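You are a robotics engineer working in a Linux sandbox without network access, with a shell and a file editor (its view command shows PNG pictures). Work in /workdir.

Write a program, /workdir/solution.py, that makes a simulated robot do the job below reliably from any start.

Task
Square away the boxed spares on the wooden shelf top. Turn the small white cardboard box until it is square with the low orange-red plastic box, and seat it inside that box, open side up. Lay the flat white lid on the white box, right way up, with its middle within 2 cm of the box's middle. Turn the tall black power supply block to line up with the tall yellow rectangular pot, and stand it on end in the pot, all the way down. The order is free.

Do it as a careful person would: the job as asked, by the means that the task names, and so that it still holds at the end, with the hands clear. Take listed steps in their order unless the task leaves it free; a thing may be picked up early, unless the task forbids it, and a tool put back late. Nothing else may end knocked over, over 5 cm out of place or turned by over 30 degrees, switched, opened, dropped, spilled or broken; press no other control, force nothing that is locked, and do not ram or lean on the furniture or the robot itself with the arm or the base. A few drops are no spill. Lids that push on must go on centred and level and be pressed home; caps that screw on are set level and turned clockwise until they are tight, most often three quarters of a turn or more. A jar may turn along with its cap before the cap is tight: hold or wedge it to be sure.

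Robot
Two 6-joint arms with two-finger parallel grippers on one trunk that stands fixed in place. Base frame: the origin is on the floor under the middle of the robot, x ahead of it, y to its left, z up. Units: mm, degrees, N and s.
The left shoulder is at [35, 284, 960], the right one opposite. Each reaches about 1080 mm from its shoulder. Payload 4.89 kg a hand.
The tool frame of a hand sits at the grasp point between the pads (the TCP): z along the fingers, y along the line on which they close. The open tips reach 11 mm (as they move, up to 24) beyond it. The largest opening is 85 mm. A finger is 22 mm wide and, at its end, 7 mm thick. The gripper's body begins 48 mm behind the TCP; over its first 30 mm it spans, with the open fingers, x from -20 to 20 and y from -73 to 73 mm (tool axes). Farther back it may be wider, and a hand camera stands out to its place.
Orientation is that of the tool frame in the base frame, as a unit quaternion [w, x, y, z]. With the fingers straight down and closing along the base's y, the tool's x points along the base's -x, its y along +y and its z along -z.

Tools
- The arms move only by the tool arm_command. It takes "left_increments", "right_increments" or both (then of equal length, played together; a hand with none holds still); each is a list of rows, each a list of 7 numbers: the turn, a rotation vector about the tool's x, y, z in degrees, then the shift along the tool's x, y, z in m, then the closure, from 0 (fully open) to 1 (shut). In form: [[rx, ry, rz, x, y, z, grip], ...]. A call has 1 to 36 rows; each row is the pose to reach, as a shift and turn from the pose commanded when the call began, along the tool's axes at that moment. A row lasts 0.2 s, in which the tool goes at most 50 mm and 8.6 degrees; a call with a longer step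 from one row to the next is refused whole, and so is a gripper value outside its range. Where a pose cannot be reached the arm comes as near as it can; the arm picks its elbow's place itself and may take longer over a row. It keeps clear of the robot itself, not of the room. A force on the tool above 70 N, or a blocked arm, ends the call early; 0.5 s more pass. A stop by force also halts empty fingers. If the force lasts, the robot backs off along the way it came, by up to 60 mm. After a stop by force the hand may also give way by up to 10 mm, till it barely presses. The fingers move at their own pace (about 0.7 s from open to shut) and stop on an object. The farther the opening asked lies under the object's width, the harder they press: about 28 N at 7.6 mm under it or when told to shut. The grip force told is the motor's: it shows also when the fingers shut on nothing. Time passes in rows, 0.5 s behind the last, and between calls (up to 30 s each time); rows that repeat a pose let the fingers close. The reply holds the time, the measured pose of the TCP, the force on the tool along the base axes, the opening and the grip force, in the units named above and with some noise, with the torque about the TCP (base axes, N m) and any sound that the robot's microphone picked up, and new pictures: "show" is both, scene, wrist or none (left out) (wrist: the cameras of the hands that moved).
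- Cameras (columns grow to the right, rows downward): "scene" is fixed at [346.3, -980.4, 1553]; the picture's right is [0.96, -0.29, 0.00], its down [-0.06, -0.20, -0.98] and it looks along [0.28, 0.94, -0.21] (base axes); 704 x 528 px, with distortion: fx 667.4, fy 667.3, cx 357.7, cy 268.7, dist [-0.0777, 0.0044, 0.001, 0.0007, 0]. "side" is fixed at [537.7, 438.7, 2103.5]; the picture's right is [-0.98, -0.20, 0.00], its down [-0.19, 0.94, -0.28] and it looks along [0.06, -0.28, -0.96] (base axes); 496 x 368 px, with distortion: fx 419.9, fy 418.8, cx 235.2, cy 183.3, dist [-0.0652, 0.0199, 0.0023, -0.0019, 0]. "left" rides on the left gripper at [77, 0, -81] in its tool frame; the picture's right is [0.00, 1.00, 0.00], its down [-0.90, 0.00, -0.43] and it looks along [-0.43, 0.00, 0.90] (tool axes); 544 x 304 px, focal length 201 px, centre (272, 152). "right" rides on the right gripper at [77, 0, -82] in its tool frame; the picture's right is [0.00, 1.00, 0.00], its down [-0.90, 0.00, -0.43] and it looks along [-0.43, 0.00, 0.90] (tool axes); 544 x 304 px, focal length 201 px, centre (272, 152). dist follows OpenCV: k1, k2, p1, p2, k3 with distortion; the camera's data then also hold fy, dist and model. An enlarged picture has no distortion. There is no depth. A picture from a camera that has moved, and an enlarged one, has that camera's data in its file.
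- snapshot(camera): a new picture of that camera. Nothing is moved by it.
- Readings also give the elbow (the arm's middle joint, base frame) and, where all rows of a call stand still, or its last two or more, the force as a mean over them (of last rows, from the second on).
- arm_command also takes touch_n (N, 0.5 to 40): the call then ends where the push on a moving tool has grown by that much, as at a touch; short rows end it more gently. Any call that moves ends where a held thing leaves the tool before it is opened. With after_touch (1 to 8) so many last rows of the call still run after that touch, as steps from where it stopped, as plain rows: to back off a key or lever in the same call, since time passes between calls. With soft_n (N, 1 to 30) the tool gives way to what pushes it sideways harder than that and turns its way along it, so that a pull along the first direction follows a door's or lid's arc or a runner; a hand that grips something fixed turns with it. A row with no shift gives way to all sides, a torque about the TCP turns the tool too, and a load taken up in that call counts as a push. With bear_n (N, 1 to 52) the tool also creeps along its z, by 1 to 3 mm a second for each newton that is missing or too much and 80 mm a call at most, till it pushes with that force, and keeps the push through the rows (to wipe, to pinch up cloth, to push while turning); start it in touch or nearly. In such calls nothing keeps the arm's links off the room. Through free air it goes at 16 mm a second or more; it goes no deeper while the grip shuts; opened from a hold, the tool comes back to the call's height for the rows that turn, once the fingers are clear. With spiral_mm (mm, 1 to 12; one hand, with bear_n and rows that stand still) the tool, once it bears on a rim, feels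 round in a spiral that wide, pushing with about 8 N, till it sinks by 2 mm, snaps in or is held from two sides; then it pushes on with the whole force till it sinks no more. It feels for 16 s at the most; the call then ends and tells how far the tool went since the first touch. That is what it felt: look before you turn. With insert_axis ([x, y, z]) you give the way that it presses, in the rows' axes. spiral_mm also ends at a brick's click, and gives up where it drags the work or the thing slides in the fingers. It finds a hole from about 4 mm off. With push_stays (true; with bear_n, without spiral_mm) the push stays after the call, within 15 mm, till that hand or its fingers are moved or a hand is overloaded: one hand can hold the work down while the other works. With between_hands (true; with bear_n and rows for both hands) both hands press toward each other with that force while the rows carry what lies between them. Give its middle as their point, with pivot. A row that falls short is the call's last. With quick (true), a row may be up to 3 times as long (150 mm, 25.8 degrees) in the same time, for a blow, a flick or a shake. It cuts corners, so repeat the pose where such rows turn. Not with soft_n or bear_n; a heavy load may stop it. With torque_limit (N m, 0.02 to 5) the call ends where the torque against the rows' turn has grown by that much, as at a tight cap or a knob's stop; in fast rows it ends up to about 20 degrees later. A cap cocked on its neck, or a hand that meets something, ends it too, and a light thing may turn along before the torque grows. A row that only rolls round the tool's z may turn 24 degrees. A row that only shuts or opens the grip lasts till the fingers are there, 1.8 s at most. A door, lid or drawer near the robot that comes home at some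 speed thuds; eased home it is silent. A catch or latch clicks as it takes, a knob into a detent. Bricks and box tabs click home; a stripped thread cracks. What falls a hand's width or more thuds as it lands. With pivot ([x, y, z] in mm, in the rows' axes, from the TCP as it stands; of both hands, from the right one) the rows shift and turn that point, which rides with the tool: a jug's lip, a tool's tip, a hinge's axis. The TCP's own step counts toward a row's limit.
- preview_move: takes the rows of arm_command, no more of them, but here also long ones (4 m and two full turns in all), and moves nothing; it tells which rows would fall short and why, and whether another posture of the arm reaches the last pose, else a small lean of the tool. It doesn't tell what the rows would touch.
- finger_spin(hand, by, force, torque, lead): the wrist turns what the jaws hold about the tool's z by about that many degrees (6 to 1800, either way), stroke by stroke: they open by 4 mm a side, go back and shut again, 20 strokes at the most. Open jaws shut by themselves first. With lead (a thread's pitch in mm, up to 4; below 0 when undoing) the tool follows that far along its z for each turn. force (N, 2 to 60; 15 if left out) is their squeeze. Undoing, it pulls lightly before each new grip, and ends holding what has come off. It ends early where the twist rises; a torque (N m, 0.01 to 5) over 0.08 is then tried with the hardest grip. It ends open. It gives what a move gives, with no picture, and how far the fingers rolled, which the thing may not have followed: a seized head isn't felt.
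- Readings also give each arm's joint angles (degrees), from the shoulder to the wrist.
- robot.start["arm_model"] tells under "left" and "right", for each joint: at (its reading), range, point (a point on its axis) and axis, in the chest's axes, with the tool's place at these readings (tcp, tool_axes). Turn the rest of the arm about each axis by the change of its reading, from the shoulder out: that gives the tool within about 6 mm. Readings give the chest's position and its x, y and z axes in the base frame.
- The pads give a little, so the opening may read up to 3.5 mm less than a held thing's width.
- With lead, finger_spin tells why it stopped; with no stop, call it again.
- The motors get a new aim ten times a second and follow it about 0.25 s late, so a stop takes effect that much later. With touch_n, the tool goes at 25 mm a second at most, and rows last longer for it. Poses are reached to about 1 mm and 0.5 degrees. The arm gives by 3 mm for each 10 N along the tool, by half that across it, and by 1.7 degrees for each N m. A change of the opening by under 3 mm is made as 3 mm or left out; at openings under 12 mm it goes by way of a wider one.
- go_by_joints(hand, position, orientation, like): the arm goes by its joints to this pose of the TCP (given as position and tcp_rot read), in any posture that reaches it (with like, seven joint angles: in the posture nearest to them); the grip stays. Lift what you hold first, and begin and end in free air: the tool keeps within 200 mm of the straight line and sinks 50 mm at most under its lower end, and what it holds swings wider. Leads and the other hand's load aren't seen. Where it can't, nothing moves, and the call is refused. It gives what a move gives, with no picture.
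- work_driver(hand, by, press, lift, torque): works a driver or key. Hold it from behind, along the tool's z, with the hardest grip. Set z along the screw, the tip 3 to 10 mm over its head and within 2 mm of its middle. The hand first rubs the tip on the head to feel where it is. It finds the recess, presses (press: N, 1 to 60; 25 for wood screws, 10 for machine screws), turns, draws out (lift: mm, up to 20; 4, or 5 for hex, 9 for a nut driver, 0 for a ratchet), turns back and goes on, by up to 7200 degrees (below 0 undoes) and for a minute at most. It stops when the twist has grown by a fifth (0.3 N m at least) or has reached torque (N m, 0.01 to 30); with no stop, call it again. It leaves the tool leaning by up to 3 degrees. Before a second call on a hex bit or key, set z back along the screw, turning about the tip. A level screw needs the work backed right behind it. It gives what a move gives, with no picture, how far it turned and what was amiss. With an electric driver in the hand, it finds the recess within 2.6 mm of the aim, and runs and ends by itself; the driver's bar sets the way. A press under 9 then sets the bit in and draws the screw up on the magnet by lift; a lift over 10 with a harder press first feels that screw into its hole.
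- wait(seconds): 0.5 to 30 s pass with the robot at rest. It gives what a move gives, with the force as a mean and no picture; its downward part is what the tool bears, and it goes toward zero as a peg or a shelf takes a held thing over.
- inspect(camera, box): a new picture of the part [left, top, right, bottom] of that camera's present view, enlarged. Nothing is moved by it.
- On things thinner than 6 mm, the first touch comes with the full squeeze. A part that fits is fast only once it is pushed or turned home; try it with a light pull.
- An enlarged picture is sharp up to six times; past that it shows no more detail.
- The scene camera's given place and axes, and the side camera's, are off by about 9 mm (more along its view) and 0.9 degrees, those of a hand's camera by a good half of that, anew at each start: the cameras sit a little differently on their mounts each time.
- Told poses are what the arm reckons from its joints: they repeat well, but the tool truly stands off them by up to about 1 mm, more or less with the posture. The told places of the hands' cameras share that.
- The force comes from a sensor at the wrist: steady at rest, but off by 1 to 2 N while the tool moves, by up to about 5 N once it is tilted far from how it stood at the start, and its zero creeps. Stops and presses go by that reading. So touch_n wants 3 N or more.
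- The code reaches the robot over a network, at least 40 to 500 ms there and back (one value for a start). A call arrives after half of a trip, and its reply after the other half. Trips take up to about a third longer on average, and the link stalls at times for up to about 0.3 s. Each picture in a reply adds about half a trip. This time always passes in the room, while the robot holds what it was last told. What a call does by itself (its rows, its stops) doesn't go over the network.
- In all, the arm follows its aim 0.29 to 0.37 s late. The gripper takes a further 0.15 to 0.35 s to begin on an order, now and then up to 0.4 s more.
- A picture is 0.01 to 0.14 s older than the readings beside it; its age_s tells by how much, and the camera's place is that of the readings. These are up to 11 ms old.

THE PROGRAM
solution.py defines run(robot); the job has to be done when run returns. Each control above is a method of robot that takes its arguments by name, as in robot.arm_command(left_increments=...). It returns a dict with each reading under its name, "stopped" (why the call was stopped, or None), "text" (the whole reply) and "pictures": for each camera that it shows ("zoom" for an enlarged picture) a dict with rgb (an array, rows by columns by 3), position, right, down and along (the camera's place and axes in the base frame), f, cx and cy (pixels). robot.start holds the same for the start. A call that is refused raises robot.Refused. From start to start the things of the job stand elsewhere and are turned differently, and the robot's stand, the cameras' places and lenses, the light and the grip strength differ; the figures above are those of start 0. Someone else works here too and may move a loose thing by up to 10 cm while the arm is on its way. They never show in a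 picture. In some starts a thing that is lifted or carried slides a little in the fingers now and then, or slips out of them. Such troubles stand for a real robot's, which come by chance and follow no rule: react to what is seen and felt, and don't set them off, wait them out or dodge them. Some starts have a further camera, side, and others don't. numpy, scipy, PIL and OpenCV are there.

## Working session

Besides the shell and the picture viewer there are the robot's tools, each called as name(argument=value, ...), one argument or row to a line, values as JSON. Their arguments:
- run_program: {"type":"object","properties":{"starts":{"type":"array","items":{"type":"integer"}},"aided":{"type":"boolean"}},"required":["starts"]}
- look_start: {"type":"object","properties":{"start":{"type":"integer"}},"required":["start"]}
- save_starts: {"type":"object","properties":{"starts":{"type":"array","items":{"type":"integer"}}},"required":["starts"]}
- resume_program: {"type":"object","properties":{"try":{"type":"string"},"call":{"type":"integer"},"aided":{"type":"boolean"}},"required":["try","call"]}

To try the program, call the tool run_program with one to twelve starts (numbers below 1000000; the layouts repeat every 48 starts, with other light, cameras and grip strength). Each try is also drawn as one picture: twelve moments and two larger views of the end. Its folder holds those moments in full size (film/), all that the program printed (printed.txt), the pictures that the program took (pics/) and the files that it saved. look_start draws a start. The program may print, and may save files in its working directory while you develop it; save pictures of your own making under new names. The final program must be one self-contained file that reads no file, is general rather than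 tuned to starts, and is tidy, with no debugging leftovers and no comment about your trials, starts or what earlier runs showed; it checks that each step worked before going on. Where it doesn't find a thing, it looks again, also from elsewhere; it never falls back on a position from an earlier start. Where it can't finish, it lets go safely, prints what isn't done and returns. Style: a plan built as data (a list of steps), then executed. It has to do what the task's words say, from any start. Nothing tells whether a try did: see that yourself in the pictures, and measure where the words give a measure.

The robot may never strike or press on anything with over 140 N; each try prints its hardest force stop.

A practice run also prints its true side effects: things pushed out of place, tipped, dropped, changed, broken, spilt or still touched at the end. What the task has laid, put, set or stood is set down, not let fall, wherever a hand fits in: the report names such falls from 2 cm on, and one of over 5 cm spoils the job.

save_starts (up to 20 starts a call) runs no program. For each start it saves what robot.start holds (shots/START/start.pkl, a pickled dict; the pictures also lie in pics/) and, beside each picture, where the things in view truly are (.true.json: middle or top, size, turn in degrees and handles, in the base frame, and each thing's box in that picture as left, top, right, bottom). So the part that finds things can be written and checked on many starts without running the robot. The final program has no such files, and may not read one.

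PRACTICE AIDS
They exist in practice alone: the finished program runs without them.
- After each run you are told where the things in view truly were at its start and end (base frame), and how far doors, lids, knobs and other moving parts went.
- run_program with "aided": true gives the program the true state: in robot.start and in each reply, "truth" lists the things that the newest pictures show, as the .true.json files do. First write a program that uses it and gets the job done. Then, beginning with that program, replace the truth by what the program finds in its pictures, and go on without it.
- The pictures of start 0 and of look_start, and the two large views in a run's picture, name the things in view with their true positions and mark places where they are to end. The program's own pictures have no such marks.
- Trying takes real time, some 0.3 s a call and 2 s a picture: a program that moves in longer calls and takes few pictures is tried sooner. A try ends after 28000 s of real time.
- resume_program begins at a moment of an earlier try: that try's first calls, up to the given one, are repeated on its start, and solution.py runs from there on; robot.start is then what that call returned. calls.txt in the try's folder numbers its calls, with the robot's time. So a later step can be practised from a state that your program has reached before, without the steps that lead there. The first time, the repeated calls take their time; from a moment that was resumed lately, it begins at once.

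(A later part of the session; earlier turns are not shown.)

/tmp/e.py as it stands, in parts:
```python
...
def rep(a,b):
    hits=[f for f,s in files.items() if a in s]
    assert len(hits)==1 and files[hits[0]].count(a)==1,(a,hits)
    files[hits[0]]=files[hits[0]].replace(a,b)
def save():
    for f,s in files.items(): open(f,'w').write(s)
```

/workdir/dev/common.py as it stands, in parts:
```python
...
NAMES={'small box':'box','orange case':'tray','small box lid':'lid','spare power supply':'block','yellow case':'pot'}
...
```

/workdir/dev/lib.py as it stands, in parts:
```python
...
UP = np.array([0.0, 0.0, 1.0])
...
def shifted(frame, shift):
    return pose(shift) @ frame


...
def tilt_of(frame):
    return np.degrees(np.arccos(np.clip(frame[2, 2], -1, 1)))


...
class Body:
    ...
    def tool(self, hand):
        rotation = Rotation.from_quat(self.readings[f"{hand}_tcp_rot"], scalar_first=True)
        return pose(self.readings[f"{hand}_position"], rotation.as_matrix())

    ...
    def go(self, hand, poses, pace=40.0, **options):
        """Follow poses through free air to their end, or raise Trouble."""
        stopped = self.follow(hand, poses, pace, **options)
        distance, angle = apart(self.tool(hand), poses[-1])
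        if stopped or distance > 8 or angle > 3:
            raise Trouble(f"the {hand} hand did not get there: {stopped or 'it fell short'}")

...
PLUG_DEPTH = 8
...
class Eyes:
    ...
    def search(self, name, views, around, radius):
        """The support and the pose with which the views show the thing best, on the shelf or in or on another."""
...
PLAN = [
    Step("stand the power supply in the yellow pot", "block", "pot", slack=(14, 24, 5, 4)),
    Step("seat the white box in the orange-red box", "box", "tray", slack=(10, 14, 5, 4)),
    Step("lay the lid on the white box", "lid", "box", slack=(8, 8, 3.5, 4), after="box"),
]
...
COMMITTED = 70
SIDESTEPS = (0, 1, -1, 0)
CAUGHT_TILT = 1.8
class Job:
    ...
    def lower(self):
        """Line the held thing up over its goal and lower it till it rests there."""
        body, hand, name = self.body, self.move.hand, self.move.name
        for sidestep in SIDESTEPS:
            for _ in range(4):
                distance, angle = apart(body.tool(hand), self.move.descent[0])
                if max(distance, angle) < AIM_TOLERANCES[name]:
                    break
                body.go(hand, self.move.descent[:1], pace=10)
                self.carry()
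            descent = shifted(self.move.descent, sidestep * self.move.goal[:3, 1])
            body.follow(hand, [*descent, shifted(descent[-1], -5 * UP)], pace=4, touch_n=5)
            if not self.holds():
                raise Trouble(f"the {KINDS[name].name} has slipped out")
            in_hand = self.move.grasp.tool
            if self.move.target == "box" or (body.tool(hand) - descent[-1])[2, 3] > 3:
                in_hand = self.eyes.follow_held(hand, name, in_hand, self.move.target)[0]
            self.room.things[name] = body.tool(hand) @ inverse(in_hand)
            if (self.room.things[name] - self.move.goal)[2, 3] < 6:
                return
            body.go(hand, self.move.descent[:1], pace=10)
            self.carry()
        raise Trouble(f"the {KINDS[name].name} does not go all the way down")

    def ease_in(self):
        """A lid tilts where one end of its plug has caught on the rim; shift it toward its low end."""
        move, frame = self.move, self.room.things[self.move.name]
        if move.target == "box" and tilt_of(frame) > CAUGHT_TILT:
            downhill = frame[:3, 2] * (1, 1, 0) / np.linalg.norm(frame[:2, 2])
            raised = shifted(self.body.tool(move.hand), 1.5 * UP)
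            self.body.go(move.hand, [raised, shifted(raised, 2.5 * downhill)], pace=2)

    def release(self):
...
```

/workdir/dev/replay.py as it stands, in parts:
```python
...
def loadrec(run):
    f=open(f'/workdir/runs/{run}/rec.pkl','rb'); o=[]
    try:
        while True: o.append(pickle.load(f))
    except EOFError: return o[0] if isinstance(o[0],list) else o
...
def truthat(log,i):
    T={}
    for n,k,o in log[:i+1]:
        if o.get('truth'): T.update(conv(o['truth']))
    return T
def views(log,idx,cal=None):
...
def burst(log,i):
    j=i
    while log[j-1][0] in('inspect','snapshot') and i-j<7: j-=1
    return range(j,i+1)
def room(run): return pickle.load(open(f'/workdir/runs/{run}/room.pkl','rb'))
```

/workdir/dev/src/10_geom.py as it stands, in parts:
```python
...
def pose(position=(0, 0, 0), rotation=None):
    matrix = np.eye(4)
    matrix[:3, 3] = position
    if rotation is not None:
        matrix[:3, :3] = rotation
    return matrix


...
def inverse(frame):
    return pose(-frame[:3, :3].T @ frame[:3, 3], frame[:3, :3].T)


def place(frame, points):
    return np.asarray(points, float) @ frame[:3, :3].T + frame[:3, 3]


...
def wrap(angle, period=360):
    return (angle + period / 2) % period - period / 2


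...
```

```bash
cd /workdir; awk '/MOVE lift lid/{f=1} f' runs/037_start98/log.txt | cut -c1-230; grep -n "MISS" runs/036_start96/log.txt runs/037_start78/log.txt runs/037_start100/log.txt | cut -c1-200
```

```text
MOVE lift lid  tilt 0 box l t25 b2 z24 l0 h36 e29 c3.5 allow 0
#206 check ok lrs lid s0.89/168.0 d0.9(-0.4 -1.6 0.3 y-0.0 t0.0/0) ev0.94 plugFalse
#210 check ok lrs lid s0.81/142.0 d0.9(-0.6 -1.5 0.3 y-0.1 t0.0/0) ev0.76 plugFalse
#218 follow_held True lrrs lid s0.43/139.0 d1.6(-2.4 -0.6 -4.6 y-0.4 t5.8/0) box s0.92/113.0 d0.9(-1.0 -1.1 0.3 y-0.3 t0.0/0) -> (-1.1 -0.4 -0.5 y-0.2 t0.3/0) slid 0.7 0.5
#222 follow_held True lrs lid s0.61/155.0 d1.6(-3.4 -3.9 -3.0 y-0.7 t4.4/0) box s0.93/137.0 d0.7(-0.6 -0.9 0.3 y-0.3 t0.0/0) -> (-2.3 -3.0 -0.4 y-0.5 t0.8/0) slid 1.9 0.2
#226 follow_held True lrs lid s0.82/149.0 d1.3(-2.2 -3.0 -0.2 y0.4 t0.3/0) box s0.93/131.0 d0.8(-0.8 -0.9 0.3 y-0.4 t0.0/0) -> (-2.2 -3.0 -0.2 y0.4 t0.3/0) slid 0.4 0.1
#230 follow_held True lrs lid s0.80/134.0 d1.3(-2.1 -2.5 0.3 y-0.2 t0.9/1) box s0.92/117.0 d0.8(-0.7 -0.9 0.3 y-0.5 t0.0/0) -> (-2.1 -2.5 0.3 y-0.2 t0.9/1) slid 0.2 0.1
#234 follow_held True lrs lid s0.80/134.0 d1.4(-1.8 -2.4 0.6 y0.1 t0.8/1) box s0.91/103.0 d0.8(-0.7 -0.9 0.4 y-0.4 t0.0/0) -> (-1.8 -2.4 0.6 y0.1 t0.8/1) slid 0.7 0.2
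#238 follow_held True lrs lid s0.83/136.0 d1.4(-1.9 -1.7 -0.1 y-0.2 t0.3/0) box s0.89/84.0 d0.8(-0.9 -0.8 0.4 y-0.4 t0.0/0) -> (-1.9 -1.7 -0.1 y-0.2 t0.3/0) slid 0.6 0.1
#242 follow_held True lrs lid s0.42/141.0 d1.8(3.2 3.3 -4.6 y0.0 t8.5/0) box s0.87/69.0 d0.8(-0.9 -0.8 0.5 y-0.3 t0.1/0) -> (-1.0 -2.5 -0.1 y-0.2 t0.5/0) slid 0.4 0.1
#246 follow_held True lrs lid s0.85/134.0 d1.4(-1.1 -2.6 -0.0 y-0.2 t0.3/1) box s0.90/87.0 d0.8(-0.9 -0.8 0.5 y-0.3 t0.1/0) -> (-1.1 -2.6 -0.0 y-0.2 t0.3/1) slid 0.3 0.1
#250 follow_held True lrs lid s0.81/133.0 d1.4(-1.3 -2.7 0.2 y0.3 t0.3/0) box s0.89/84.0 d0.8(-0.9 -1.0 0.5 y-0.3 t0.1/0) -> (-1.3 -2.7 0.2 y0.3 t0.3/0) slid 0.3 0.1
#254 follow_held True lrs lid s0.81/132.0 d1.4(-1.2 -2.9 0.1 y-0.2 t0.3/1) box s0.90/87.0 d0.8(-0.9 -0.9 0.5 y-0.3 t0.1/0) -> (-1.2 -2.9 0.1 y-0.2 t0.3/1) slid 0.5 0.1
     #255 stop stopped in row 12 (left hand): the force on the tool changed by as much as 
#258 follow_held True lrs lid s0.88/128.0 d1.3(-1.3 -1.5 -0.4 y-0.2 t4.2/4) box s0.77/33.0 d0.9(-0.9 -0.9 0.5 y-0.2 t0.1/0) -> (-1.3 -1.5 -0.4 y-0.2 t4.2/4) slid 0.6 3.9
#262 follow_held True lrs lid s0.85/131.0 d1.3(-1.4 -2.4 0.4 y-0.3 t3.7/3) box s0.89/77.0 d0.8(-0.9 -0.8 0.6 y-0.1 t0.1/0) -> (-1.4 -2.4 0.4 y-0.3 t3.7/3) slid 1.1 4.2
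#262 replan l t21 b5 z24 l0 h36 e30 c3.5
#266 follow_held True lrs lid s0.87/141.0 d1.2(-1.5 -3.0 -0.2 y-0.2 t0.3/1) box s0.89/85.0 d0.8(-0.8 -0.9 0.6 y-0.1 t0.1/0) -> (-1.5 -3.0 -0.2 y-0.2 t0.3/1) slid 0.5 0.1
     #267 stop stopped in row 11 (left hand): the force on the tool changed by as much as 
#270 follow_held True lrs lid s0.87/133.0 d1.3(-1.2 -2.6 0.7 y-0.1 t0.4/0) box s0.79/37.0 d0.9(-0.9 -0.8 0.6 y-0.1 t0.1/0) -> (-1.2 -2.6 0.7 y-0.1 t0.4/0) slid 0.2 0.2
#274 follow_held True lrs lid s0.84/140.0 d1.3(-1.8 -2.5 0.0 y-0.2 t0.3/1) box s0.89/81.0 d0.8(-0.9 -1.2 0.6 y-0.0 t0.1/0) -> (-1.8 -2.5 0.0 y-0.2 t0.3/1) slid 0.3 0.1
#278 follow_held True lrs lid s0.86/143.0 d1.3(-1.7 -2.5 0.1 y-0.2 t0.4/1) box s0.89/85.0 d0.8(-0.9 -1.2 0.7 y-0.1 t0.1/0) -> (-1.7 -2.5 0.1 y-0.2 t0.4/1) slid 0.3 0.1
#282 follow_held True lrs lid s0.85/139.0 d1.3(-1.3 -2.7 -0.2 y0.3 t0.3/1) box s0.89/84.0 d0.8(-1.0 -1.3 0.7 y-0.0 t0.1/0) -> (-1.3 -2.7 -0.2 y0.3 t0.3/1) slid 0.3 0.1
#286 follow_held True lrs lid s0.86/142.0 d1.3(-1.7 -3.2 0.3 y-0.2 t0.4/0) box s0.89/83.0 d0.8(-0.9 -1.3 0.7 y-0.0 t0.1/0) -> (-1.7 -3.2 0.3 y-0.2 t0.4/0) slid 0.6 0.1
#290 follow_held True lrs lid s0.86/144.0 d1.2(-1.4 -3.0 0.6 y-0.2 t0.3/1) box s0.89/83.0 d0.8(-0.9 -1.2 0.7 y0.0 t0.1/0) -> (-1.4 -3.0 0.6 y-0.2 t0.3/1) slid 0.6 0.1
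     #291 stop stopped in row 11 (left hand): the force on the tool changed by as much as 
#294 follow_held True lrs lid s0.86/140.0 d1.2(-1.7 -2.7 0.5 y0.3 t0.2/0) box s0.77/34.0 d0.9(-0.2 -1.0 0.7 y-0.1 t0.1/0) -> (-1.7 -2.7 0.5 y0.3 t0.2/0) slid 0.4 0.2
#298 follow_held True lrs lid s0.85/139.0 d1.3(-1.8 -2.5 0.6 y-0.2 t0.2/1) box s0.89/82.0 d0.8(-0.8 -1.6 0.7 y-0.1 t0.1/0) -> (-1.8 -2.5 0.6 y-0.2 t0.2/1) slid 0.5 0.0
     #299 stop stopped in row 11 (left hand): the force on the tool changed by as much as 
#302 follow_held True lrs lid s0.88/140.0 d1.2(-1.7 -2.7 -0.1 y-0.1 t1.7/2) box s0.77/34.0 d0.9(-0.9 -1.5 0.7 y-0.2 t0.1/0) -> (-1.7 -2.7 -0.1 y-0.1 t1.7/2) slid 0.4 1.8
#306 follow_held True lrs lid s0.87/141.0 d1.2(-1.2 -2.6 0.2 y-0.2 t1.7/2) box s0.89/78.0 d0.8(-1.0 -1.6 0.8 y-0.1 t0.1/0) -> (-1.2 -2.6 0.2 y-0.2 t1.7/2) slid 0.6 1.8
#306 lower TROUBLE the white lid does not go all the way down
#307 replan l t19 b6 z24 l0 h22 e33 c3.5
#310 follow_held True lrs lid s0.88/144.0 d1.2(-1.2 -2.4 0.1 y-0.2 t1.7/2) -> (-1.2 -2.4 0.1 y-0.2 t1.7/2) slid 0.1 0.0
#314 follow_held True lrs lid s0.80/152.0 d1.2(-2.0 -2.1 -0.5 y-0.2 t1.6/1) -> (-2.0 -2.1 -0.5 y-0.2 t1.6/1) slid 0.4 0.1
#318 follow_held True lrs lid s0.81/153.0 d1.2(-1.4 -2.3 0.2 y-0.2 t0.8/1) -> (-1.4 -2.3 0.2 y-0.2 t0.8/1) slid 0.7 0.1
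#322 follow_held True lrs lid s0.82/149.0 d1.2(-2.2 -1.8 -0.2 y-0.1 t0.2/0) -> (-2.2 -1.8 -0.2 y-0.1 t0.2/0) slid 0.4 0.2
#326 follow_held True lrs lid s0.81/144.0 d1.2(-2.6 -2.1 -0.3 y0.2 t0.4/1) -> (-2.6 -2.1 -0.3 y0.2 t0.4/1) slid 0.3 0.1
#330 follow_held True lrs lid s0.84/148.0 d1.2(-2.2 -1.3 -0.3 y-0.3 t0.6/1) -> (-2.2 -1.3 -0.3 y-0.3 t0.6/1) slid 0.7 0.1
#334 follow_held True lrs lid s0.82/96.0 d1.2(-1.2 -1.1 0.3 y-0.4 t0.4/0) -> (-1.2 -1.1 0.3 y-0.4 t0.4/0) slid 0.6 0.1
#338 follow_held True lrs lid s0.82/97.0 d1.2(-1.6 -1.3 -0.2 y-0.3 t0.2/0) -> (-1.6 -1.3 -0.2 y-0.3 t0.2/0) slid 0.1 0.1
#342 follow_held True lrs lid s0.81/95.0 d1.2(-1.6 -1.4 -0.2 y-0.3 t0.2/0) -> (-1.6 -1.4 -0.2 y-0.3 t0.2/0) slid 0.0 0.0
     #343 stop stopped in row 10 (left hand): the force on the tool changed by as much as 
#343 lower [ 1.1 -0.1 -0. ]
#349 check ok lrs lid s0.91/107.0 d1.0(-0.9 -1.2 0.6 y0.2 t0.0/0) box s0.88/106.0 d0.9(-1.7 -1.7 0.7 y-0.2 t0.1/0) ev0.68 plugFalse
#349 is_done False lid true [145.2  -5.9 -81. ] y-40 t0 seen [-146.1    5.8  -81. ] t0.0
MOVE lift lid  tilt 0 box l t5 b2 z22 l0 h36 e24 c3.8 allow 0
#354 check ok lr lid s0.91/98.0 d0.9(-0.7 -1.0 0.6 y0.2 t0.0/0) ev0.58 plugFalse
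#357 check ok lr lid s0.89/96.0 d1.0(-1.3 -1.1 0.6 y0.2 t0.0/0) ev0.49 plugFalse
#364 follow_held True lrs lid s0.83/100.0 d1.2(-0.9 -1.1 0.4 y0.4 t0.3/0) box s0.85/100.0 d0.9(-1.5 -1.3 0.6 y-0.2 t0.0/0) -> (-0.9 -1.1 0.4 y0.4 t0.3/0) slid 0.5 0.3
#368 follow_held True lrs lid s0.83/148.0 d1.0(-1.9 -1.5 0.2 y0.1 t0.5/1) box s0.93/131.0 d0.7(-1.2 -1.0 0.6 y-0.1 t0.0/0) -> (-1.9 -1.5 0.2 y0.1 t0.5/1) slid 0.6 0.2
#372 follow_held True lrs lid s0.82/143.0 d1.1(-1.6 -1.5 0.1 y0.1 t0.5/0) box s0.93/137.0 d0.7(-1.3 -1.4 0.6 y-0.1 t0.0/0) -> (-1.6 -1.5 0.1 y0.1 t0.5/0) slid 0.6 0.1
#376 follow_held True lrs lid s0.80/148.0 d1.1(-2.1 -1.6 0.6 y0.0 t0.6/1) box s0.93/129.0 d0.8(-1.4 -1.3 0.6 y-0.1 t0.0/0) -> (-2.1 -1.6 0.6 y0.0 t0.6/1) slid 0.6 0.1
#380 follow_held True lrs lid s0.82/150.0 d1.1(-1.7 -1.9 -0.1 y-0.1 t0.2/0) box s0.91/104.0 d0.7(-1.4 -1.4 0.7 y-0.1 t0.0/0) -> (-1.7 -1.9 -0.1 y-0.1 t0.2/0) slid 0.3 0.1
#384 follow_held True lrs lid s0.84/149.0 d1.1(-1.7 -1.9 -0.2 y-0.4 t0.4/0) box s0.90/86.0 d0.7(-1.4 -1.5 0.7 y-0.2 t0.0/0) -> (-1.7 -1.9 -0.2 y-0.4 t0.4/0) slid 0.5 0.1
#388 follow_held True lrs lid s0.87/151.0 d1.1(-2.0 -1.6 -0.2 y-0.3 t0.4/0) box s0.87/67.0 d0.8(-1.3 -1.4 0.7 y-0.1 t0.0/0) -> (-2.0 -1.6 -0.2 y-0.3 t0.4/0) slid 0.6 0.1
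#392 follow_held True lrs lid s0.89/152.0 d1.1(-1.4 -1.6 0.2 y-0.3 t0.2/0) box s0.88/70.0 d0.8(-1.3 -1.4 0.7 y-0.1 t0.0/0) -> (-1.4 -1.6 0.2 y-0.3 t0.2/0) slid 0.3 0.1
#396 follow_held True lrs lid s0.88/152.0 d1.0(-1.4 -1.8 0.2 y-0.2 t0.2/0) box s0.88/72.0 d0.8(-1.3 -1.5 0.7 y-0.1 t0.0/0) -> (-1.4 -1.8 0.2 y-0.2 t0.2/0) slid 0.2 0.0
#400 follow_held True lrs lid s0.88/152.0 d1.1(-1.6 -2.3 0.2 y0.3 t0.4/0) box s0.88/71.0 d0.8(-1.3 -1.4 0.7 y-0.2 t0.0/0) -> (-1.6 -2.3 0.2 y0.3 t0.4/0) slid 0.3 0.1
#404 follow_held True lrs lid s0.86/153.0 d1.0(-1.3 -1.7 0.5 y-0.2 t0.4/0) box s0.88/70.0 d0.8(-1.2 -1.4 0.8 y-0.1 t0.0/0) -> (-1.3 -1.7 0.5 y-0.2 t0.4/0) slid 0.2 0.1
     #405 stop stopped in row 12 (left hand): the force on the tool changed by as much as 
#408 follow_held True lrs lid s0.89/153.0 d1.1(-1.3 -2.3 0.1 y-0.2 t0.2/0) box s0.74/28.0 d0.9(-0.6 -1.1 -0.2 y-0.4 t0.1/1) -> (-1.3 -2.3 0.1 y-0.2 t0.2/0) slid 0.4 0.1
#408 lower [ 0.3 -0.1  4.3]
#414 check ok lrs lid s0.89/192.0 d1.2(-1.0 -2.2 1.1 y-0.0 t0.6/0) box s0.69/22.0 d1.0(-1.1 -1.6 0.8 y-0.7 t0.1/0) ev0.92 plugFalse
#414 is_done True lid true [0.3 1.4 0. ] y0 t0 seen [ 0.2 -1.1  0.4] t0.6
#417 check ok lrs block s0.70/85.0 d1.7(-2.5 -1.5 0.0 y1.6 t0.0/0) pot s0.92/248.0 d0.9(-2.1 -1.1 -0.5 y-0.1 t0.0/0)
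#417 is_done True block true [-0.9  0.3  0. ] y-1 t0 seen [-1.4  0.1  0. ] t0.0
#420 check ok lrs box s0.69/22.0 d1.1(-1.3 -1.5 0.7 y-0.4 t0.0/0) tray s0.88/206.0 d0.8(-1.0 -1.0 -0.2 y-0.3 t0.0/0) lid s0.89/192.0 d1.1(-0.9 -2.1 0.9 y-0.0 t0.6/0) ev0.93 plugFalse
#420 is_done True box true [ 0.5 -0.8  0. ] y0 t0 seen [-0.  -0.9  0. ] t0.0
#423 check ok lrs lid s0.89/192.0 d1.2(-1.1 -2.3 1.1 y-0.0 t0.6/0) box s0.69/22.0 d1.0(-1.1 -1.7 0.7 y-0.7 t0.0/0) ev0.92 plugFalse
#423 is_done True lid true [0.3 1.4 0. ] y0 t0 seen [ 0.2 -1.1  0.3] t0.6
cpu 46 pics 284 rss 394
runs/036_start96/log.txt:41:#134 check MISS {'box'} lrs box s0.02/240.0 d2.0(55.6 -68.1 -0.2 y0.4 t0.0/0)
runs/036_start96/log.txt:43:#142 check MISS {'box'} llrs box s0.02/269.0 d5.5(59.2 -62.2 -0.2 y1.7 t0.0/0) tray s0.86/235.0 d0.8(0.7 0.1 -0.7 y0.8 t0.0/0)
runs/036_start96/log.txt:44:#147 check MISS {'box'} lrs box s0.01/287.0 d4.9(54.8 -65.2 -0.2 y-1.7 t0.0/0)
runs/037_start78/log.txt:32:#117 check MISS {'box'} lrs box s0.03/281.0 d1.7(-86.4 24.0 0.1 y0.3 t0.0/0)
runs/037_start78/log.txt:34:#124 check MISS {'box'} lrs box s0.14/288.0 d1.6(-79.9 28.8 0.3 y11.8 t0.0/0) tray s0.81/253.0 d0.8(-0.6 -1.0 -0.2 y0.1 t0.0/0)
runs/037_start78/log.txt:35:#129 check MISS {'box'} lrs box s0.06/294.0 d2.1(-81.8 21.1 0.2 y7.3 t0.0/0)
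runs/037_start100/log.txt:42:#138 check MISS {'box'} lrs box s0.03/198.0 d2.0(-66.1 22.4 -0.9 y1.5 t0.0/0)
runs/037_start100/log.txt:44:#146 check MISS {'box'} lrss box s0.03/212.0 d2.5(-66.3 22.1 -0.9 y-1.5 t0.0/0) tray s0.79/232.0 d1.0(0.1 -1.3 -1.3 y-0.2 t0.0/0)
runs/037_start100/log.txt:45:#151 check MISS {'box'} lrs box s0.02/275.0 d3.2(-65.5 24.8 -0.9 y-2.2 t0.0/0)
```

```bash
cd /workdir; cat dev/replay.py; cat dev/rec.py; cat dev/common.py; ls runs | wc -l; ls runs/*/rec.pkl | wc -l; ls -la runs/037_start98 | head -20
```

```text
from common import *
from surv import tile,draw
def loadrec(run):
    f=open(f'/workdir/runs/{run}/rec.pkl','rb'); o=[]
    try:
        while True: o.append(pickle.load(f))
    except EOFError: return o[0] if isinstance(o[0],list) else o
def state(log,i):
    r={}
    for n,k,o in log[:i+1]: r.update(o)
    return r
def truthat(log,i):
    T={}
    for n,k,o in log[:i+1]:
        if o.get('truth'): T.update(conv(o['truth']))
    return T
def views(log,idx,cal=None):
    arms={h:Arm(log[0][2],h) for h in HANDS}; out=[]
    for i in idx:
        n,k,o=log[i]
        if n not in('inspect','snapshot'): continue
        r=state(log,i)
        sp=np.vstack([whole_arm(arms[h],np.array(r[f'{h}_joint angles'])[MOVING_JOINTS],r[f'{h}_gripper_width'])[0] for h in HANDS])
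        pic=o['pictures']['zoom' if n=='inspect' else k['camera']]
        w=wood_colour(log[0][2]['pictures'][k['camera']]['rgb'].astype(np.float32))
        out.append(View(k['camera'],pic,sp,WOOD if w is None else w))
    if cal: cal.apply(out)
    return out
def burst(log,i):
    j=i
    while log[j-1][0] in('inspect','snapshot') and i-j<7: j-=1
    return range(j,i+1)
def room(run): return pickle.load(open(f'/workdir/runs/{run}/room.pkl','rb'))
import pickle
class Rec:
    """records calls and replies"""
    def __init__(s,robot):
        s.r=robot; s.start=robot.start; s.Refused=robot.Refused; s.log=['start']; s.truth=robot.start.get('truth')
        s.f=open('rec.pkl','wb'); pickle.dump(('start',{},robot.start),s.f)
    def __getattr__(s,name):
        f=getattr(s.r,name)
        def call(**k):
            out=f(**k); s.log.append(name); pickle.dump((name,k,out),s.f); s.f.flush()
            if out.get('truth') is not None: s.truth=out['truth']
            return out
        return call
import json,glob,pickle,sys
sys.path.insert(0,'/workdir/dev')
from lib import *
NAMES={'small box':'box','orange case':'tray','small box lid':'lid','spare power supply':'block','yellow case':'pot'}
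def conv(things):
    T={}
    for t in things:
        n=NAMES.get(t['name'])
        if not n: continue
        c=t.get('centre',t.get('top')); z=t['foot_top_z'][0] if 'foot_top_z' in t else c[2]-4
        T[n]=upright(c[0],c[1],z,t['yaw']+(90 if n in('block','pot') else 0))
    return T
def load(s):
    d=pickle.load(open(f'/workdir/shots/{s}/start.pkl','rb')); T={}
    for f in glob.glob(f'/workdir/shots/{s}/pics/*.true.json'): T.update(conv(json.load(open(f))['things']))
    return d,T
160
77
total 207644
drwxr-xr-x   4 agent agent      4096 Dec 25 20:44 .
drwxr-xr-x 162 agent agent      4096 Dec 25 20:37 ..
-rw-r--r--   1 agent agent      8891 Jan  1  1970 calls.txt
drwxr-xr-x   2 agent agent      4096 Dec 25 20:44 film
-rw-r--r--   1 agent agent   1334895 Jan  1  1970 film.png
-rw-r--r--   1 agent agent     15326 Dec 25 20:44 log.txt
drwxr-xr-x   2 agent agent     20480 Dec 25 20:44 pics
-rw-r--r--   1 agent agent        73 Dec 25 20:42 printed.txt
-rw-r--r--   1 agent agent 199971891 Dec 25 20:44 rec.pkl
-rw-r--r--   1 agent agent  11238347 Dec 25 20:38 room.pkl
-rw-r--r--   1 agent agent        94 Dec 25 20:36 solution.py
```

```bash
cd /workdir; cat > /tmp/lidstat.py <<'E'
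import re,glob,numpy as np,pickle,sys
sys.path.insert(0,'dev')
for d in sorted(glob.glob('runs/0[23]*')):
    try: L=open(d+'/log.txt').read().split('\n')
    except: continue
    inlid=False; last=None; out=[]
    for i,l in enumerate(L):
        if l.startswith('MOVE'): inlid=' lid ' in l and ' box ' in l; desc=l[22:60]
        if not inlid: continue
        m=re.search(r'follow_held \w+ (\w+) lid s([\d.]+)/[\d.]+ d[\d.]+\(([-\d.]+) ([-\d.]+) ([-\d.]+) y([-\d.]+) t([\d.]+)/(\d+)\) box s[\d.]+/[\d.]+ d[\d.]+\(([-\d.]+) ([-\d.]+) ([-\d.]+)',l)
        if m: last=m
        if 'stop stopped' in l and 'force' in l and last:
            g=last.groups(); rel=np.array(g[2:5],float)-np.array(g[8:11],float)
            out.append(f"{g[0]} {rel.round(1)}")
        if ' lower ' in l: out.append('L'+l.split('lower')[1][:22])
    if out: print(d[5:],' | '.join(out)[:200])
E
python /tmp/lidstat.py
```

```text
020_start2 lrsd [ 0.5 -0.7 -0.9] | L [-0.  -0.4  3.1]
020_start50 lrsd [ 0.3  0.1 -1.1] | L [-0.1 -0.2  4. ]
020_start53 lrsd [ 1.   0.7 -0.8] | L [-0.1  0.4  3.1]
020_start59 lrs [-0.2 -1.5 -0.7] | L [ 0.  -0.2  3.9]
020_start61 lrsd [-0.2 -0.5 -0.3] | L [-0.3 -0.7  2.3]
020_start66 lrs [-0.9 -1.5 -0.2] | L [-0.3 -0.1  3.2]
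020_start68 lrsd [  1.1  -0.1 -11. ] | L [0.2 0.1 5. ]
021_start0 L [ 0.1 -0.5 -4.8] | lrsd [  0.3   2.9 -10.9] | L [-0.1  0.5  4.9]
021_start14 lrsd [ 0.4  0.3 -1. ] | L [-0.2  0.6 -0.4]
021_start3 lrsd [  1.8  -1.4 -10. ] | L [-0.4 -0.4  3. ]
021_start7 lrd [ 0.3  0.1 -1. ] | L [ 0.2 -0.2  5.5]
023_start0 lrsd [-0.3  0.2  0. ] | L [-0.5  0.   5.5]
024_start1 lrsd [ 0.  -0.1 -0.9] | L [-0.2 -0.2  5.5]
024_start14 lrsd [-0.1 -0.8 -0.7] | L [0.5 0.2 3.5]
024_start20 lrs [ 0.1  0.  -1.2] | L [0.  0.2 2.2]
024_start3 lrsd [-1.2  0.3 -8.4] | L [-0.9  0.1  2.4]
024_start32 lrsd [-0.1 -0.2 -1. ] | L [-0.   0.5  5.3]
024_start7 lrd [ 1.1  0.2 -1.1] | L [-0.4 -0.6  2.1]
025_start12 lrsd [ 0.   0.8 -1.1] | L [-0.1  0.2  3.6]
026_start12 lrs [-0.1 -0.1 -0.2] | L [ 0.3 -0.1  3.8]
027_start48 lrs [-0.1  0.4 -1. ] | L [0.3 0.5 3.4]
027_start49 lrsd [ 1.4  2.4 -5.8] | L [ 0.4 -0.2  2.7]
027_start51 lrsd [ 0.3  0.3 -0.2] | L [ 0.  -0.6  5.1]
027_start52 lrsd [ 1.1  0.1 -0.2] | lrsd [1.2 0.  0. ] | L [-0.1 -0.   0.1]
027_start54 lrsd [ 0.5 -0.4 -0.2] | L [-0.6  0.1  4.1]
027_start55 lrsd [-0.7  0.  -0.6] | L [0.6 0.  3.4]
027_start56 lrsd [ 1.4  2.  -0.3] | L [-0.4  0.4  4.8] | lrsd [ 0.4 -0.7 -0.1] | L [-0.1  0.   3.5]
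028_start57 lrsd [ 0.9 -0.9 -0.1] | L [-0.3  0.2  3.7]
028_start58 lrsd [-0.3  0.7 -0.2] | L [ 0.4 -0.   8.4]
028_start60 lrs [-0.1 -0.3 -1. ] | L [0.9 0.2 5.7] | lrs [-0.2  0.  -0.8] | L [0.  0.  3.7]
028_start62 lrsd [ 0.1 -0.7  0. ] | L [0.2 0.1 4.3]
028_start63 lrsd [-0.3 -0.3 -0.5] | L [-0.5  0.5 -0.2]
028_start64 lrsd [-0.1  0.2  0. ] | L [-0.3  0.2  4.4]
028_start65 lrsd [-0.3 -0.1 -1.1] | L [-0.3  0.1  0.2]
028_start67 lrsd [ 0.2  0.1 -1.1] | L [ 0.4 -0.2  4.5]
029_start69 lrsd [-0.1 -0.1 -0.6] | lrsd [-0.4 -0.5 -1.1] | lrsd [-1.   0.1 -1. ] | L [-0.2  0.1  4.9]
029_start71 lrsd [ 0.   0.  -0.8] | L [-0.2  0.3  4.3]
029_start72 lrsd [-1.2 -1.  -0.1] | L [-0.5 -0.2  2.9]
029_start73 lrs [-0.5  0.2  0.1] | L [0.1 0.3 2.1]
029_start74 lrsd [-0.6  0.  -1.1] | L [-0.1  0.4  3.8]
029_start75 lrsd [ 1.1 -1.  -3.8] | L [-0.1 -0.   4.8]
029_start76 lrsd [ 0.7  0.8 -0.8] | L [-0.4 -0.3  2.8]
034_start77 lrs [ 0.3  0.9 -0.6] | L [-0.3 -0.4  4. ]
035_start78 lrs [ 6.1  0.7 -5.2] | L [-0.2  0.1  4.5]
035_start79 lrs [ 0.  -0.2 -0.4] | L [-0.1 -0.8  4.2]
035_start80 rs [  5.6  -1.9 -12.4] | L [ 0.1 -0.2  3.2]
035_start81 lrs [-0.1 -0.1 -0.9] | L [-0.1  0.   4.4]
035_start82 lrs [-0.2  0.1 -0.3] | L [0.2 0.1 5. ]
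035_start83 lrs [ 0.2 -0.2  0. ] | L [-0.8 -0.2  3.6]
035_start96 lrs [-0.7 -0.2 -0.1] | L [-0.   0.1  4.4]
035_start97 lrs [ 0.   0.9 -0.5] | L [ 0.1  0.1 -0.1] | lrs [0.8 0.6 0.2] | L [ 0.4 -0.5  0.1] | lrs [ 0.1 -0.1 -0.9] | L [-0.5  0.   3.5]
036_start96 lrs [-0.4  0.   0.1] | lrs [-0.7 -0.2 -0.1] | lrs [-0.2 -0.2  0. ] | L [ 0.6 -0.3  2.6]
037_start100 lrs [ 0.6  0.4 -0.4] | L [-0.6 -0.1  5.5]
037_start101 lrs [ 0.2  0.3 -0.2] | lrs [ 1.2 -0.2 33. ] | L [-0.4  0.7  2.7]
037_start72 lrs [-0.8 -0.4 -0.6] | L [-1.1 -0.2  4.1]
037_start78 lrs [ 5.2  1.3 -5.9] | L [-0.4  0.   5.4]
037_start79 lrs [ 0.5  0.4 -0.3] | L [0.1 0.1 4.3]
037_start98 lrs [-0.3 -2.  -0.4] | lrs [-0.7 -2.1 -0.8] | lrs [-0.5 -1.8 -0.1] | lrs [-1.  -0.9 -0.1] | L TROUBLE the white lid | lrs [-0.2 -1.  -0.6] | L [ 1.1 -0.1 -0. ] | lrs [-0.1 -0.3 -0.3] | L [ 0.3 -0.1  4
037_start99 lrs [-0.2  0.3 -1.1] | L [ 0.4 -0.1  3.9]
```

```bash
cd /workdir; cat > /tmp/l98.py <<'E'
import sys; sys.path.insert(0,'/workdir/dev')
from replay import *
log=loadrec('037_start98')
for i in (254,255,258,262,266,267,270,290,291,294,298,299,302,404,405,408):
    n,k,o=log[i]
    tr={NAMES[t['name']]:t for j in range(i+1) for t in (log[j][2].get('truth') or []) if t['name'] in NAMES}
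    T=truthat(log,i); B=T['box']
    c=place(inverse(B),tr['lid']['centre'])
    print(i,n,'lid in box',c.round(1),'yaw',round(wrap(tr['lid']['yaw']-tr['box']['yaw'],180),1),'tilt',tr['lid'].get('tilt'),tr['box'].get('tilt'),tr['box']['centre'],o.get('left_force'),o.get('left_position'), (o.get('stopped') or '')[:60])
print(tr['lid'],tr['box'])
V=views(log,burst(log,258))+views(log,burst(log,270))
ims=[cv2.resize(np.clip(v.rgb,0,255).astype(np.uint8),(544,int(544*v.rgb.shape[0]/v.rgb.shape[1])))[:304] for v in V]
ims=[np.pad(m,((0,304-m.shape[0]),(0,0),(0,0))) for m in ims]
from PIL import Image
Image.fromarray(np.vstack([np.hstack(ims[:3]),np.hstack(ims[3:6])])).save('/tmp/t.png')
E
python /tmp/l98.py
```

```text
254 inspect lid in box [  1.7   1.1 119. ] yaw 0.0 tilt 1 0 [671.0, 38.0, 1146.0] None None 
255 arm_command lid in box [ 2.2  0.2 88. ] yaw 0.0 tilt 4 0 [671.0, 38.0, 1146.0] [-0.5, 1.6, -0.4] [671.5, 41.1, 1211.4] stopped in row 12 (left hand): the force on the tool changed
258 inspect lid in box [ 2.2  0.2 89. ] yaw 0.0 tilt 4 0 [671.0, 38.0, 1146.0] None None 
262 inspect lid in box [  2.2   0.2 117. ] yaw 0.0 tilt 3 0 [671.0, 38.0, 1146.0] None None 
266 inspect lid in box [  2.2   0.2 119. ] yaw 0.0 tilt 1 0 [671.0, 38.0, 1146.0] None None 
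267 arm_command lid in box [ 2.5  1.6 90. ] yaw 0.0 tilt 0 0 [671.0, 38.0, 1146.0] [0.2, 1.7, 1.0] [671.5, 42.8, 1213.1] stopped in row 11 (left hand): the force on the tool changed
270 inspect lid in box [ 2.   2.4 90. ] yaw 0.0 tilt 0 0 [671.0, 38.0, 1146.0] None None 
290 inspect lid in box [  1.7   1.1 118. ] yaw 0.0 tilt 1 0 [671.0, 38.0, 1146.0] None None 
291 arm_command lid in box [ 1.9 -1.2 90. ] yaw 0.0 tilt 0 0 [670.0, 38.0, 1146.0] [0.2, 0.9, 2.0] [672.9, 41.2, 1213.0] stopped in row 11 (left hand): the force on the tool changed
294 inspect lid in box [ 1.9 -1.2 90. ] yaw 0.0 tilt 0 0 [670.0, 38.0, 1146.0] None None 
298 inspect lid in box [  1.4  -0.3 118. ] yaw 0.0 tilt 1 0 [671.0, 38.0, 1146.0] None None 
299 arm_command lid in box [ 2.2  0.2 90. ] yaw 0.0 tilt 2 0 [671.0, 38.0, 1146.0] [0.2, 1.2, 0.1] [672.5, 41.6, 1212.8] stopped in row 11 (left hand): the force on the tool changed
302 inspect lid in box [ 2.2  0.2 90. ] yaw 0.0 tilt 2 0 [671.0, 38.0, 1146.0] None None 
404 inspect lid in box [  0.   0. 118.] yaw 0.0 tilt 0 0 [671.0, 38.0, 1146.0] None None 
405 arm_command lid in box [ 0.5 -0.8 87. ] yaw 0.0 tilt 0 1 [670.0, 38.0, 1147.0] [0.2, 0.8, 1.6] [671.9, 39.4, 1208.3] stopped in row 12 (left hand): the force on the tool changed
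408 inspect lid in box [ 1.4 -0.3 87. ] yaw 0.0 tilt 0 1 [670.0, 38.0, 1147.0] None None 
{'name': 'small box lid', 'centre': [671.0, 39.0, 1191.0], 'size': [108.0, 60.0, 11.0], 'yaw': 58.0, 'tilt': 0, 'foot_top_z': [1185.0, 1197.0]} {'name': 'small box', 'centre': [670.0, 38.0, 1147.0], 'size': [108.0, 60.0, 85.0], 'yaw': 58.0, 'tilt': 1, 'foot_top_z': [1104.0, 1190.0]}
```

View /tmp/t.png

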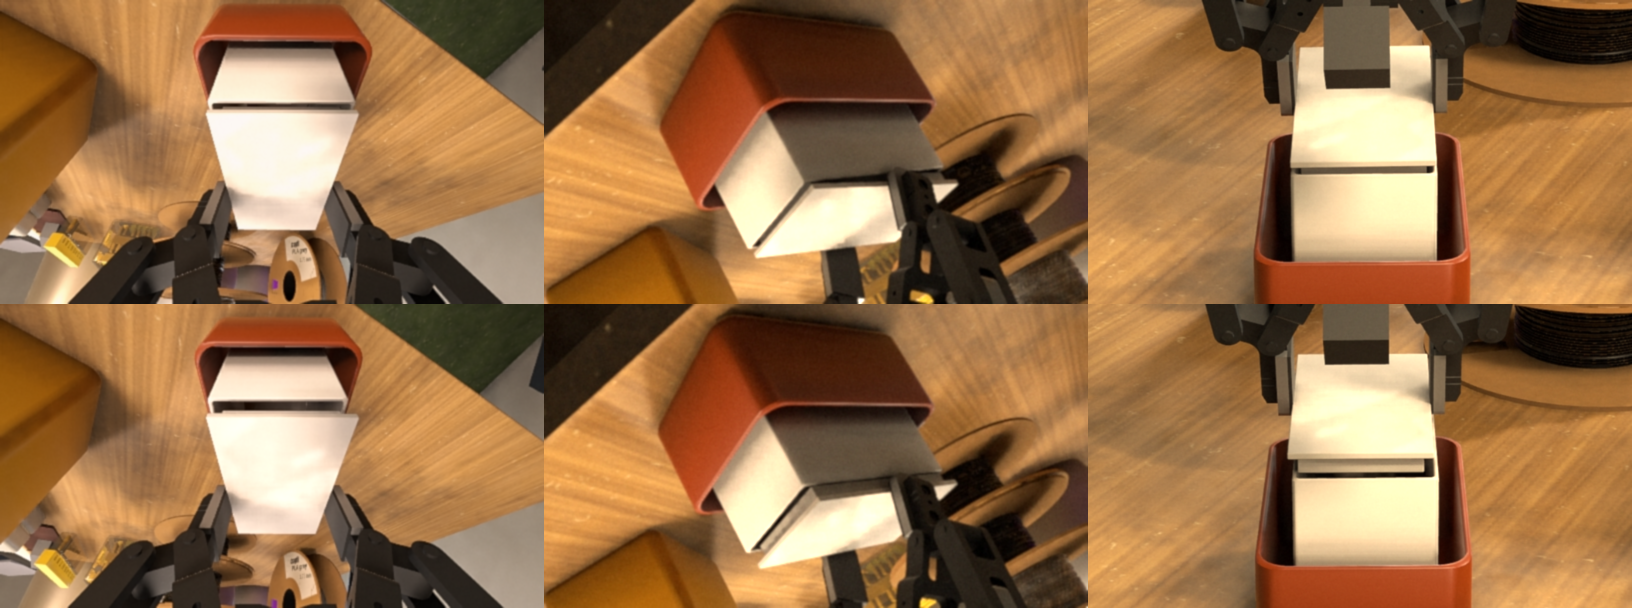

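```bash
cd /workdir; cat /tmp/e.py; cat dev/build.sh; python - <<'E'
exec(open('/tmp/e.py').read())
rep("SIDESTEPS = (0, 1, -1, 0)","SIDESTEPS = ((0, 0), (0, 1.5), (0, -1.5), (2, 0), (-2, 0))")
rep("descent = shifted(self.move.descent, sidestep * self.move.goal[:3, 1])","descent = shifted(self.move.descent, self.move.goal[:3, :2] @ sidestep)")
rep("""            if (self.room.things[name] - self.move.goal)[2, 3] < 6:
                return""","""            if (self.room.things[name] - self.move.goal)[2, 3] < (PLUG_DEPTH if self.lid_caught() else 6):
                return""")
rep('''    def ease_in(self):
        """A lid tilts where one end of its plug has caught on the rim; shift it toward its low end."""
        move, frame = self.move, self.room.things[self.move.name]
        if move.target == "box" and tilt_of(frame) > CAUGHT_TILT:
            downhill = frame[:3, 2] * (1, 1, 0) / np.linalg.norm(frame[:2, 2])
            raised = shifted(self.body.tool(move.hand), 1.5 * UP)
            self.body.go(move.hand, [raised, shifted(raised, 2.5 * downhill)], pace=2)
''','''    def lid_caught(self):
        """A lowered lid tilts where one end of its plug has caught on the box's rim."""
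        return self.move.target == "box" and tilt_of(self.room.things["lid"]) > CAUGHT_TILT

    def ease_in(self):
        """Shift a lid that has caught toward its low end."""
        if self.lid_caught():
            downhill = self.room.things["lid"][:3, 2] * (1, 1, 0)
            raised = shifted(self.body.tool(self.move.hand), 1.5 * UP)
            self.body.go(self.move.hand, [raised, shifted(raised, 2.5 * downhill / np.linalg.norm(downhill))], pace=2)
''')
save()
E
dev/build.sh; python dev/lint.py dev/lib.py; grep -n "" runs/037_start98/calls.txt | sed -n 190,206p; grep -n "MOVE lift lid" -B3 runs/037_start79/log.txt runs/037_start101/log.txt | cut -c1-120
```

```text
import glob
files={f:open(f).read() for f in sorted(glob.glob('/workdir/dev/src/*.py'))}
def rep(a,b):
    hits=[f for f,s in files.items() if a in s]
    assert len(hits)==1 and files[hits[0]].count(a)==1,(a,hits)
    files[hits[0]]=files[hits[0]].replace(a,b)
def save():
    for f,s in files.items(): open(f,'w').write(s)
#!/bin/bash
cd /workdir; python - <<'PY'
import glob
open('dev/lib.py','w').write('\n\n\n'.join(open(f).read().strip('\n') for f in sorted(glob.glob('dev/src/*.py')))+'\n')
PY
unused top run
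undefined set()
long []
190:190 277.2 s arm_command
191:191 278.7 s arm_command
192:192 279.9 s wait
193:193 282.1 s arm_command
194:194 282.4 s inspect
195:195 282.7 s inspect
196:196 283.1 s inspect
197:197 283.5 s inspect
198:198 283.8 s inspect
199:199 284.1 s inspect
200:200 284.4 s inspect
201:201 290.0 s arm_command
202:202 296.0 s arm_command
203:203 300.1 s arm_command
204:204 300.3 s inspect
205:205 300.7 s inspect
206:206 301.1 s inspect
runs/037_start79/log.txt-49-#161 is_done True box true [0.1 1.  0. ] y1 t0 seen [ 0.4 -0.8  0. ] t0.0
runs/037_start79/log.txt-50-#165 check ok lrss lid s0.79/64.0 d1.2(0.2 3.6 1.7 y0.1 t0.0/0) box s0.93/147.0 d0.7(-0.5 -0
runs/037_start79/log.txt-51-#165 is_done False lid true [ 278. -253.  -81.] y56 t0 seen [ 282.4 -254.   -81. ] t0.0
runs/037_start79/log.txt:52:MOVE lift lid  tilt 0 box r t15 b4 z24 l0 h36 e62 c2.9 allow 0
--
runs/037_start101/log.txt-44-#156 is_done True box true [0.8 0.5 0. ] y0 t0 seen [-1.  -1.1  0. ] t0.0
runs/037_start101/log.txt-45-#160 check ok lrss lid s0.90/128.0 d1.1(-2.9 0.5 -0.4 y0.1 t0.0/0) box s0.94/170.0 d0.7(-2.
runs/037_start101/log.txt-46-#160 is_done False lid true [-158.9 -279.7  -81. ] y-43 t0 seen [160.7 280.4 -81. ] t0.0
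runs/037_start101/log.txt:47:MOVE lift lid  tilt 0 box r t40 b4 z24 l0 h36 e27 c4.8 allow 0
```

```bash
cd /workdir; rm -rf runs/03[0-6]*/pics; cat > solution.py <<'E'
import sys; sys.path.insert(0,'/workdir/dev')
import dbg, lib, random
def run(robot):
    r=random.Random(int(abs(robot.start['left_position'][0])*10))
    bias=r.choice([(2.5,0,0),(-2.5,0,0),(0,2.2,0),(0,-2.2,0),(2,2,0),(-2.5,-1,0)])
    print('bias',bias)
    seat=lib.seat
    lib.seat=lambda room,t: seat(room,t)@lib.pose(bias if t=='box' else (0,0,0))
    lib.PLAN[:]=lib.PLAN[1:]
    dbg.run(robot)
E
```

```text
(no output)
```

run_program(
  starts=[102,103,104,105,106,107],
  aided=true,
)

```text
start 102: the program ran to its end; ended at 799 s after 367 calls; force stops 0; side effects: white box lid on the floor; white box lid was dropped, not set down; picture: runs/038_start102/film.png
truly, at the start (base frame, mm): small box middle [560.0, 163.0, 1142.0], turned -2.0 degrees; orange case top [706.0, -14.0, 1104.0], turned 124.0 degrees; small box lid middle [564.0, 377.0, 1105.0], turned 15.0 degrees; spare power supply middle [832.0, -107.0, 1197.0], turned -82.0 degrees; plastic box middle [706.0, -14.0, 1127.0], turned 124.0 degrees
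truly, at the end (base frame, mm): small box middle [705.0, -13.0, 1146.0], turned 124.0 degrees; orange case top [705.0, -14.0, 1104.0], turned 124.0 degrees; small box lid middle [432.0, 446.0, 5.0], turned 17.0 degrees; spare power supply middle [832.0, -107.0, 1197.0], turned -82.0 degrees
bias (2, 2, 0)
the left hand did not get there: stopped in row 20 (left hand): the arm was blocked (arm near the other arm); the commanded pose is now the measured one
lay the lid on the white box: cannot find the white lid
Not done: lay the lid on the white box.

start 103: the program ran to its end; ended at 667 s after 291 calls; force stops 0; side effects: none; picture: runs/038_start103/film.png
truly, at the start (base frame, mm): small box middle [608.0, 89.0, 1142.0], turned -80.0 degrees; orange case top [766.0, 26.0, 1104.0], turned -33.0 degrees; small box lid middle [655.0, 287.0, 1105.0], turned 15.0 degrees; spare power supply middle [785.0, -165.0, 1197.0], turned 11.0 degrees; yellow case top [915.0, -114.0, 1104.0], turned 131.0 degrees
truly, at the end (base frame, mm): small box middle [766.0, 26.0, 1146.0], turned -32.0 degrees; orange case top [766.0, 26.0, 1104.0], turned -33.0 degrees; small box lid middle [521.0, 340.0, 1105.0], turned 16.0 degrees; spare power supply middle [785.0, -165.0, 1197.0], turned 11.0 degrees; yellow case top [915.0, -114.0, 1104.0], turned 131.0 degrees
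bias (2, 2, 0)
Not done: lay the lid on the white box.

start 104: the program ran to its end; ended at 243 s after 224 calls; force stops 0; side effects: none; picture: runs/038_start104/film.png
truly, at the start (base frame, mm): small box middle [625.0, 157.0, 1142.0], turned 98.0 degrees; orange case top [718.0, 13.0, 1104.0], turned 50.0 degrees; small box lid middle [634.0, 357.0, 1105.0], turned 15.0 degrees; spare power supply middle [883.0, -183.0, 1197.0], turned 13.0 degrees; yellow case top [945.0, -38.0, 1104.0], turned -45.0 degrees
truly, at the end (base frame, mm): small box middle [718.0, 13.0, 1146.0], turned 50.0 degrees; orange case top [718.0, 13.0, 1104.0], turned 50.0 degrees; small box lid middle [719.0, 13.0, 1186.0], turned 50.0 degrees; spare power supply middle [883.0, -183.0, 1197.0], turned 13.0 degrees; yellow case top [945.0, -38.0, 1104.0], turned -45.0 degrees
bias (-2.5, -1, 0)

start 105: the program ran to its end; ended at 633 s after 281 calls; force stops 0; side effects: none; picture: runs/038_start105/film.png
truly, at the start (base frame, mm): small box middle [786.0, 146.0, 1142.0], turned 137.0 degrees; orange case top [684.0, -21.0, 1104.0], turned -8.0 degrees; small box lid middle [643.0, 332.0, 1105.0], turned 15.0 degrees; spare power supply middle [788.0, -131.0, 1197.0], turned 144.0 degrees; yellow case top [910.0, -3.0, 1104.0], turned -45.0 degrees; plastic box middle [684.0, -21.0, 1127.0], turned -8.0 degrees
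truly, at the end (base frame, mm): small box middle [684.0, -20.0, 1146.0], turned 172.0 degrees; orange case top [684.0, -20.0, 1104.0], turned -8.0 degrees; small box lid middle [520.0, 382.0, 1105.0], turned 15.0 degrees; spare power supply middle [788.0, -131.0, 1197.0], turned 144.0 degrees; yellow case top [910.0, -3.0, 1104.0], turned -45.0 degrees
bias (0, 2.2, 0)
Not done: lay the lid on the white box.

start 106: the program ran to its end; ended at 709 s after 313 calls; force stops 0; side effects: white box lid on the floor; white box lid was dropped, not set down; picture: runs/038_start106/film.png
truly, at the start (base frame, mm): small box middle [608.0, 99.0, 1142.0], turned -89.0 degrees; orange case top [741.0, 17.0, 1104.0], turned -9.0 degrees; small box lid middle [535.0, 272.0, 1105.0], turned 15.0 degrees; spare power supply middle [727.0, -167.0, 1197.0], turned -107.0 degrees; yellow case top [847.0, -110.0, 1104.0], turned -50.0 degrees
truly, at the end (base frame, mm): small box middle [741.0, 17.0, 1146.0], turned -10.0 degrees; orange case top [741.0, 17.0, 1104.0], turned -9.0 degrees; small box lid middle [375.0, 361.0, 5.0], turned 37.0 degrees; spare power supply middle [727.0, -167.0, 1197.0], turned -107.0 degrees; yellow case top [847.0, -110.0, 1104.0], turned -50.0 degrees
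bias (0, -2.2, 0)
lay the lid on the white box: the white lid is not seen as it was
lay the lid on the white box: cannot find the white lid
Not done: lay the lid on the white box.

start 107: the program ran to its end; ended at 258 s after 171 calls; force stops 0; side effects: none; picture: runs/038_start107/film.png
truly, at the start (base frame, mm): small box middle [448.0, -399.0, 1142.0], turned 111.0 degrees; orange case top [426.0, -567.0, 1104.0], turned 33.0 degrees; small box lid middle [605.0, -211.0, 1105.0], turned -30.0 degrees; spare power supply middle [465.0, -692.0, 1197.0], turned 90.0 degrees; yellow case top [591.0, -695.0, 1104.0], turned -90.0 degrees; plastic box middle [426.0, -567.0, 1127.0], turned 33.0 degrees
truly, at the end (base frame, mm): small box middle [426.0, -567.0, 1146.0], turned -147.0 degrees; orange case top [426.0, -567.0, 1104.0], turned 33.0 degrees; small box lid middle [426.0, -567.0, 1186.0], turned -148.0 degrees; spare power supply middle [465.0, -692.0, 1197.0], turned 90.0 degrees; yellow case top [591.0, -695.0, 1104.0], turned -90.0 degrees; plastic box middle [426.0, -567.0, 1127.0], turned 33.0 degrees; storage pot middle [591.0, -695.0, 1165.0], turned -90.0 degrees
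bias (2.5, 0, 0)
```

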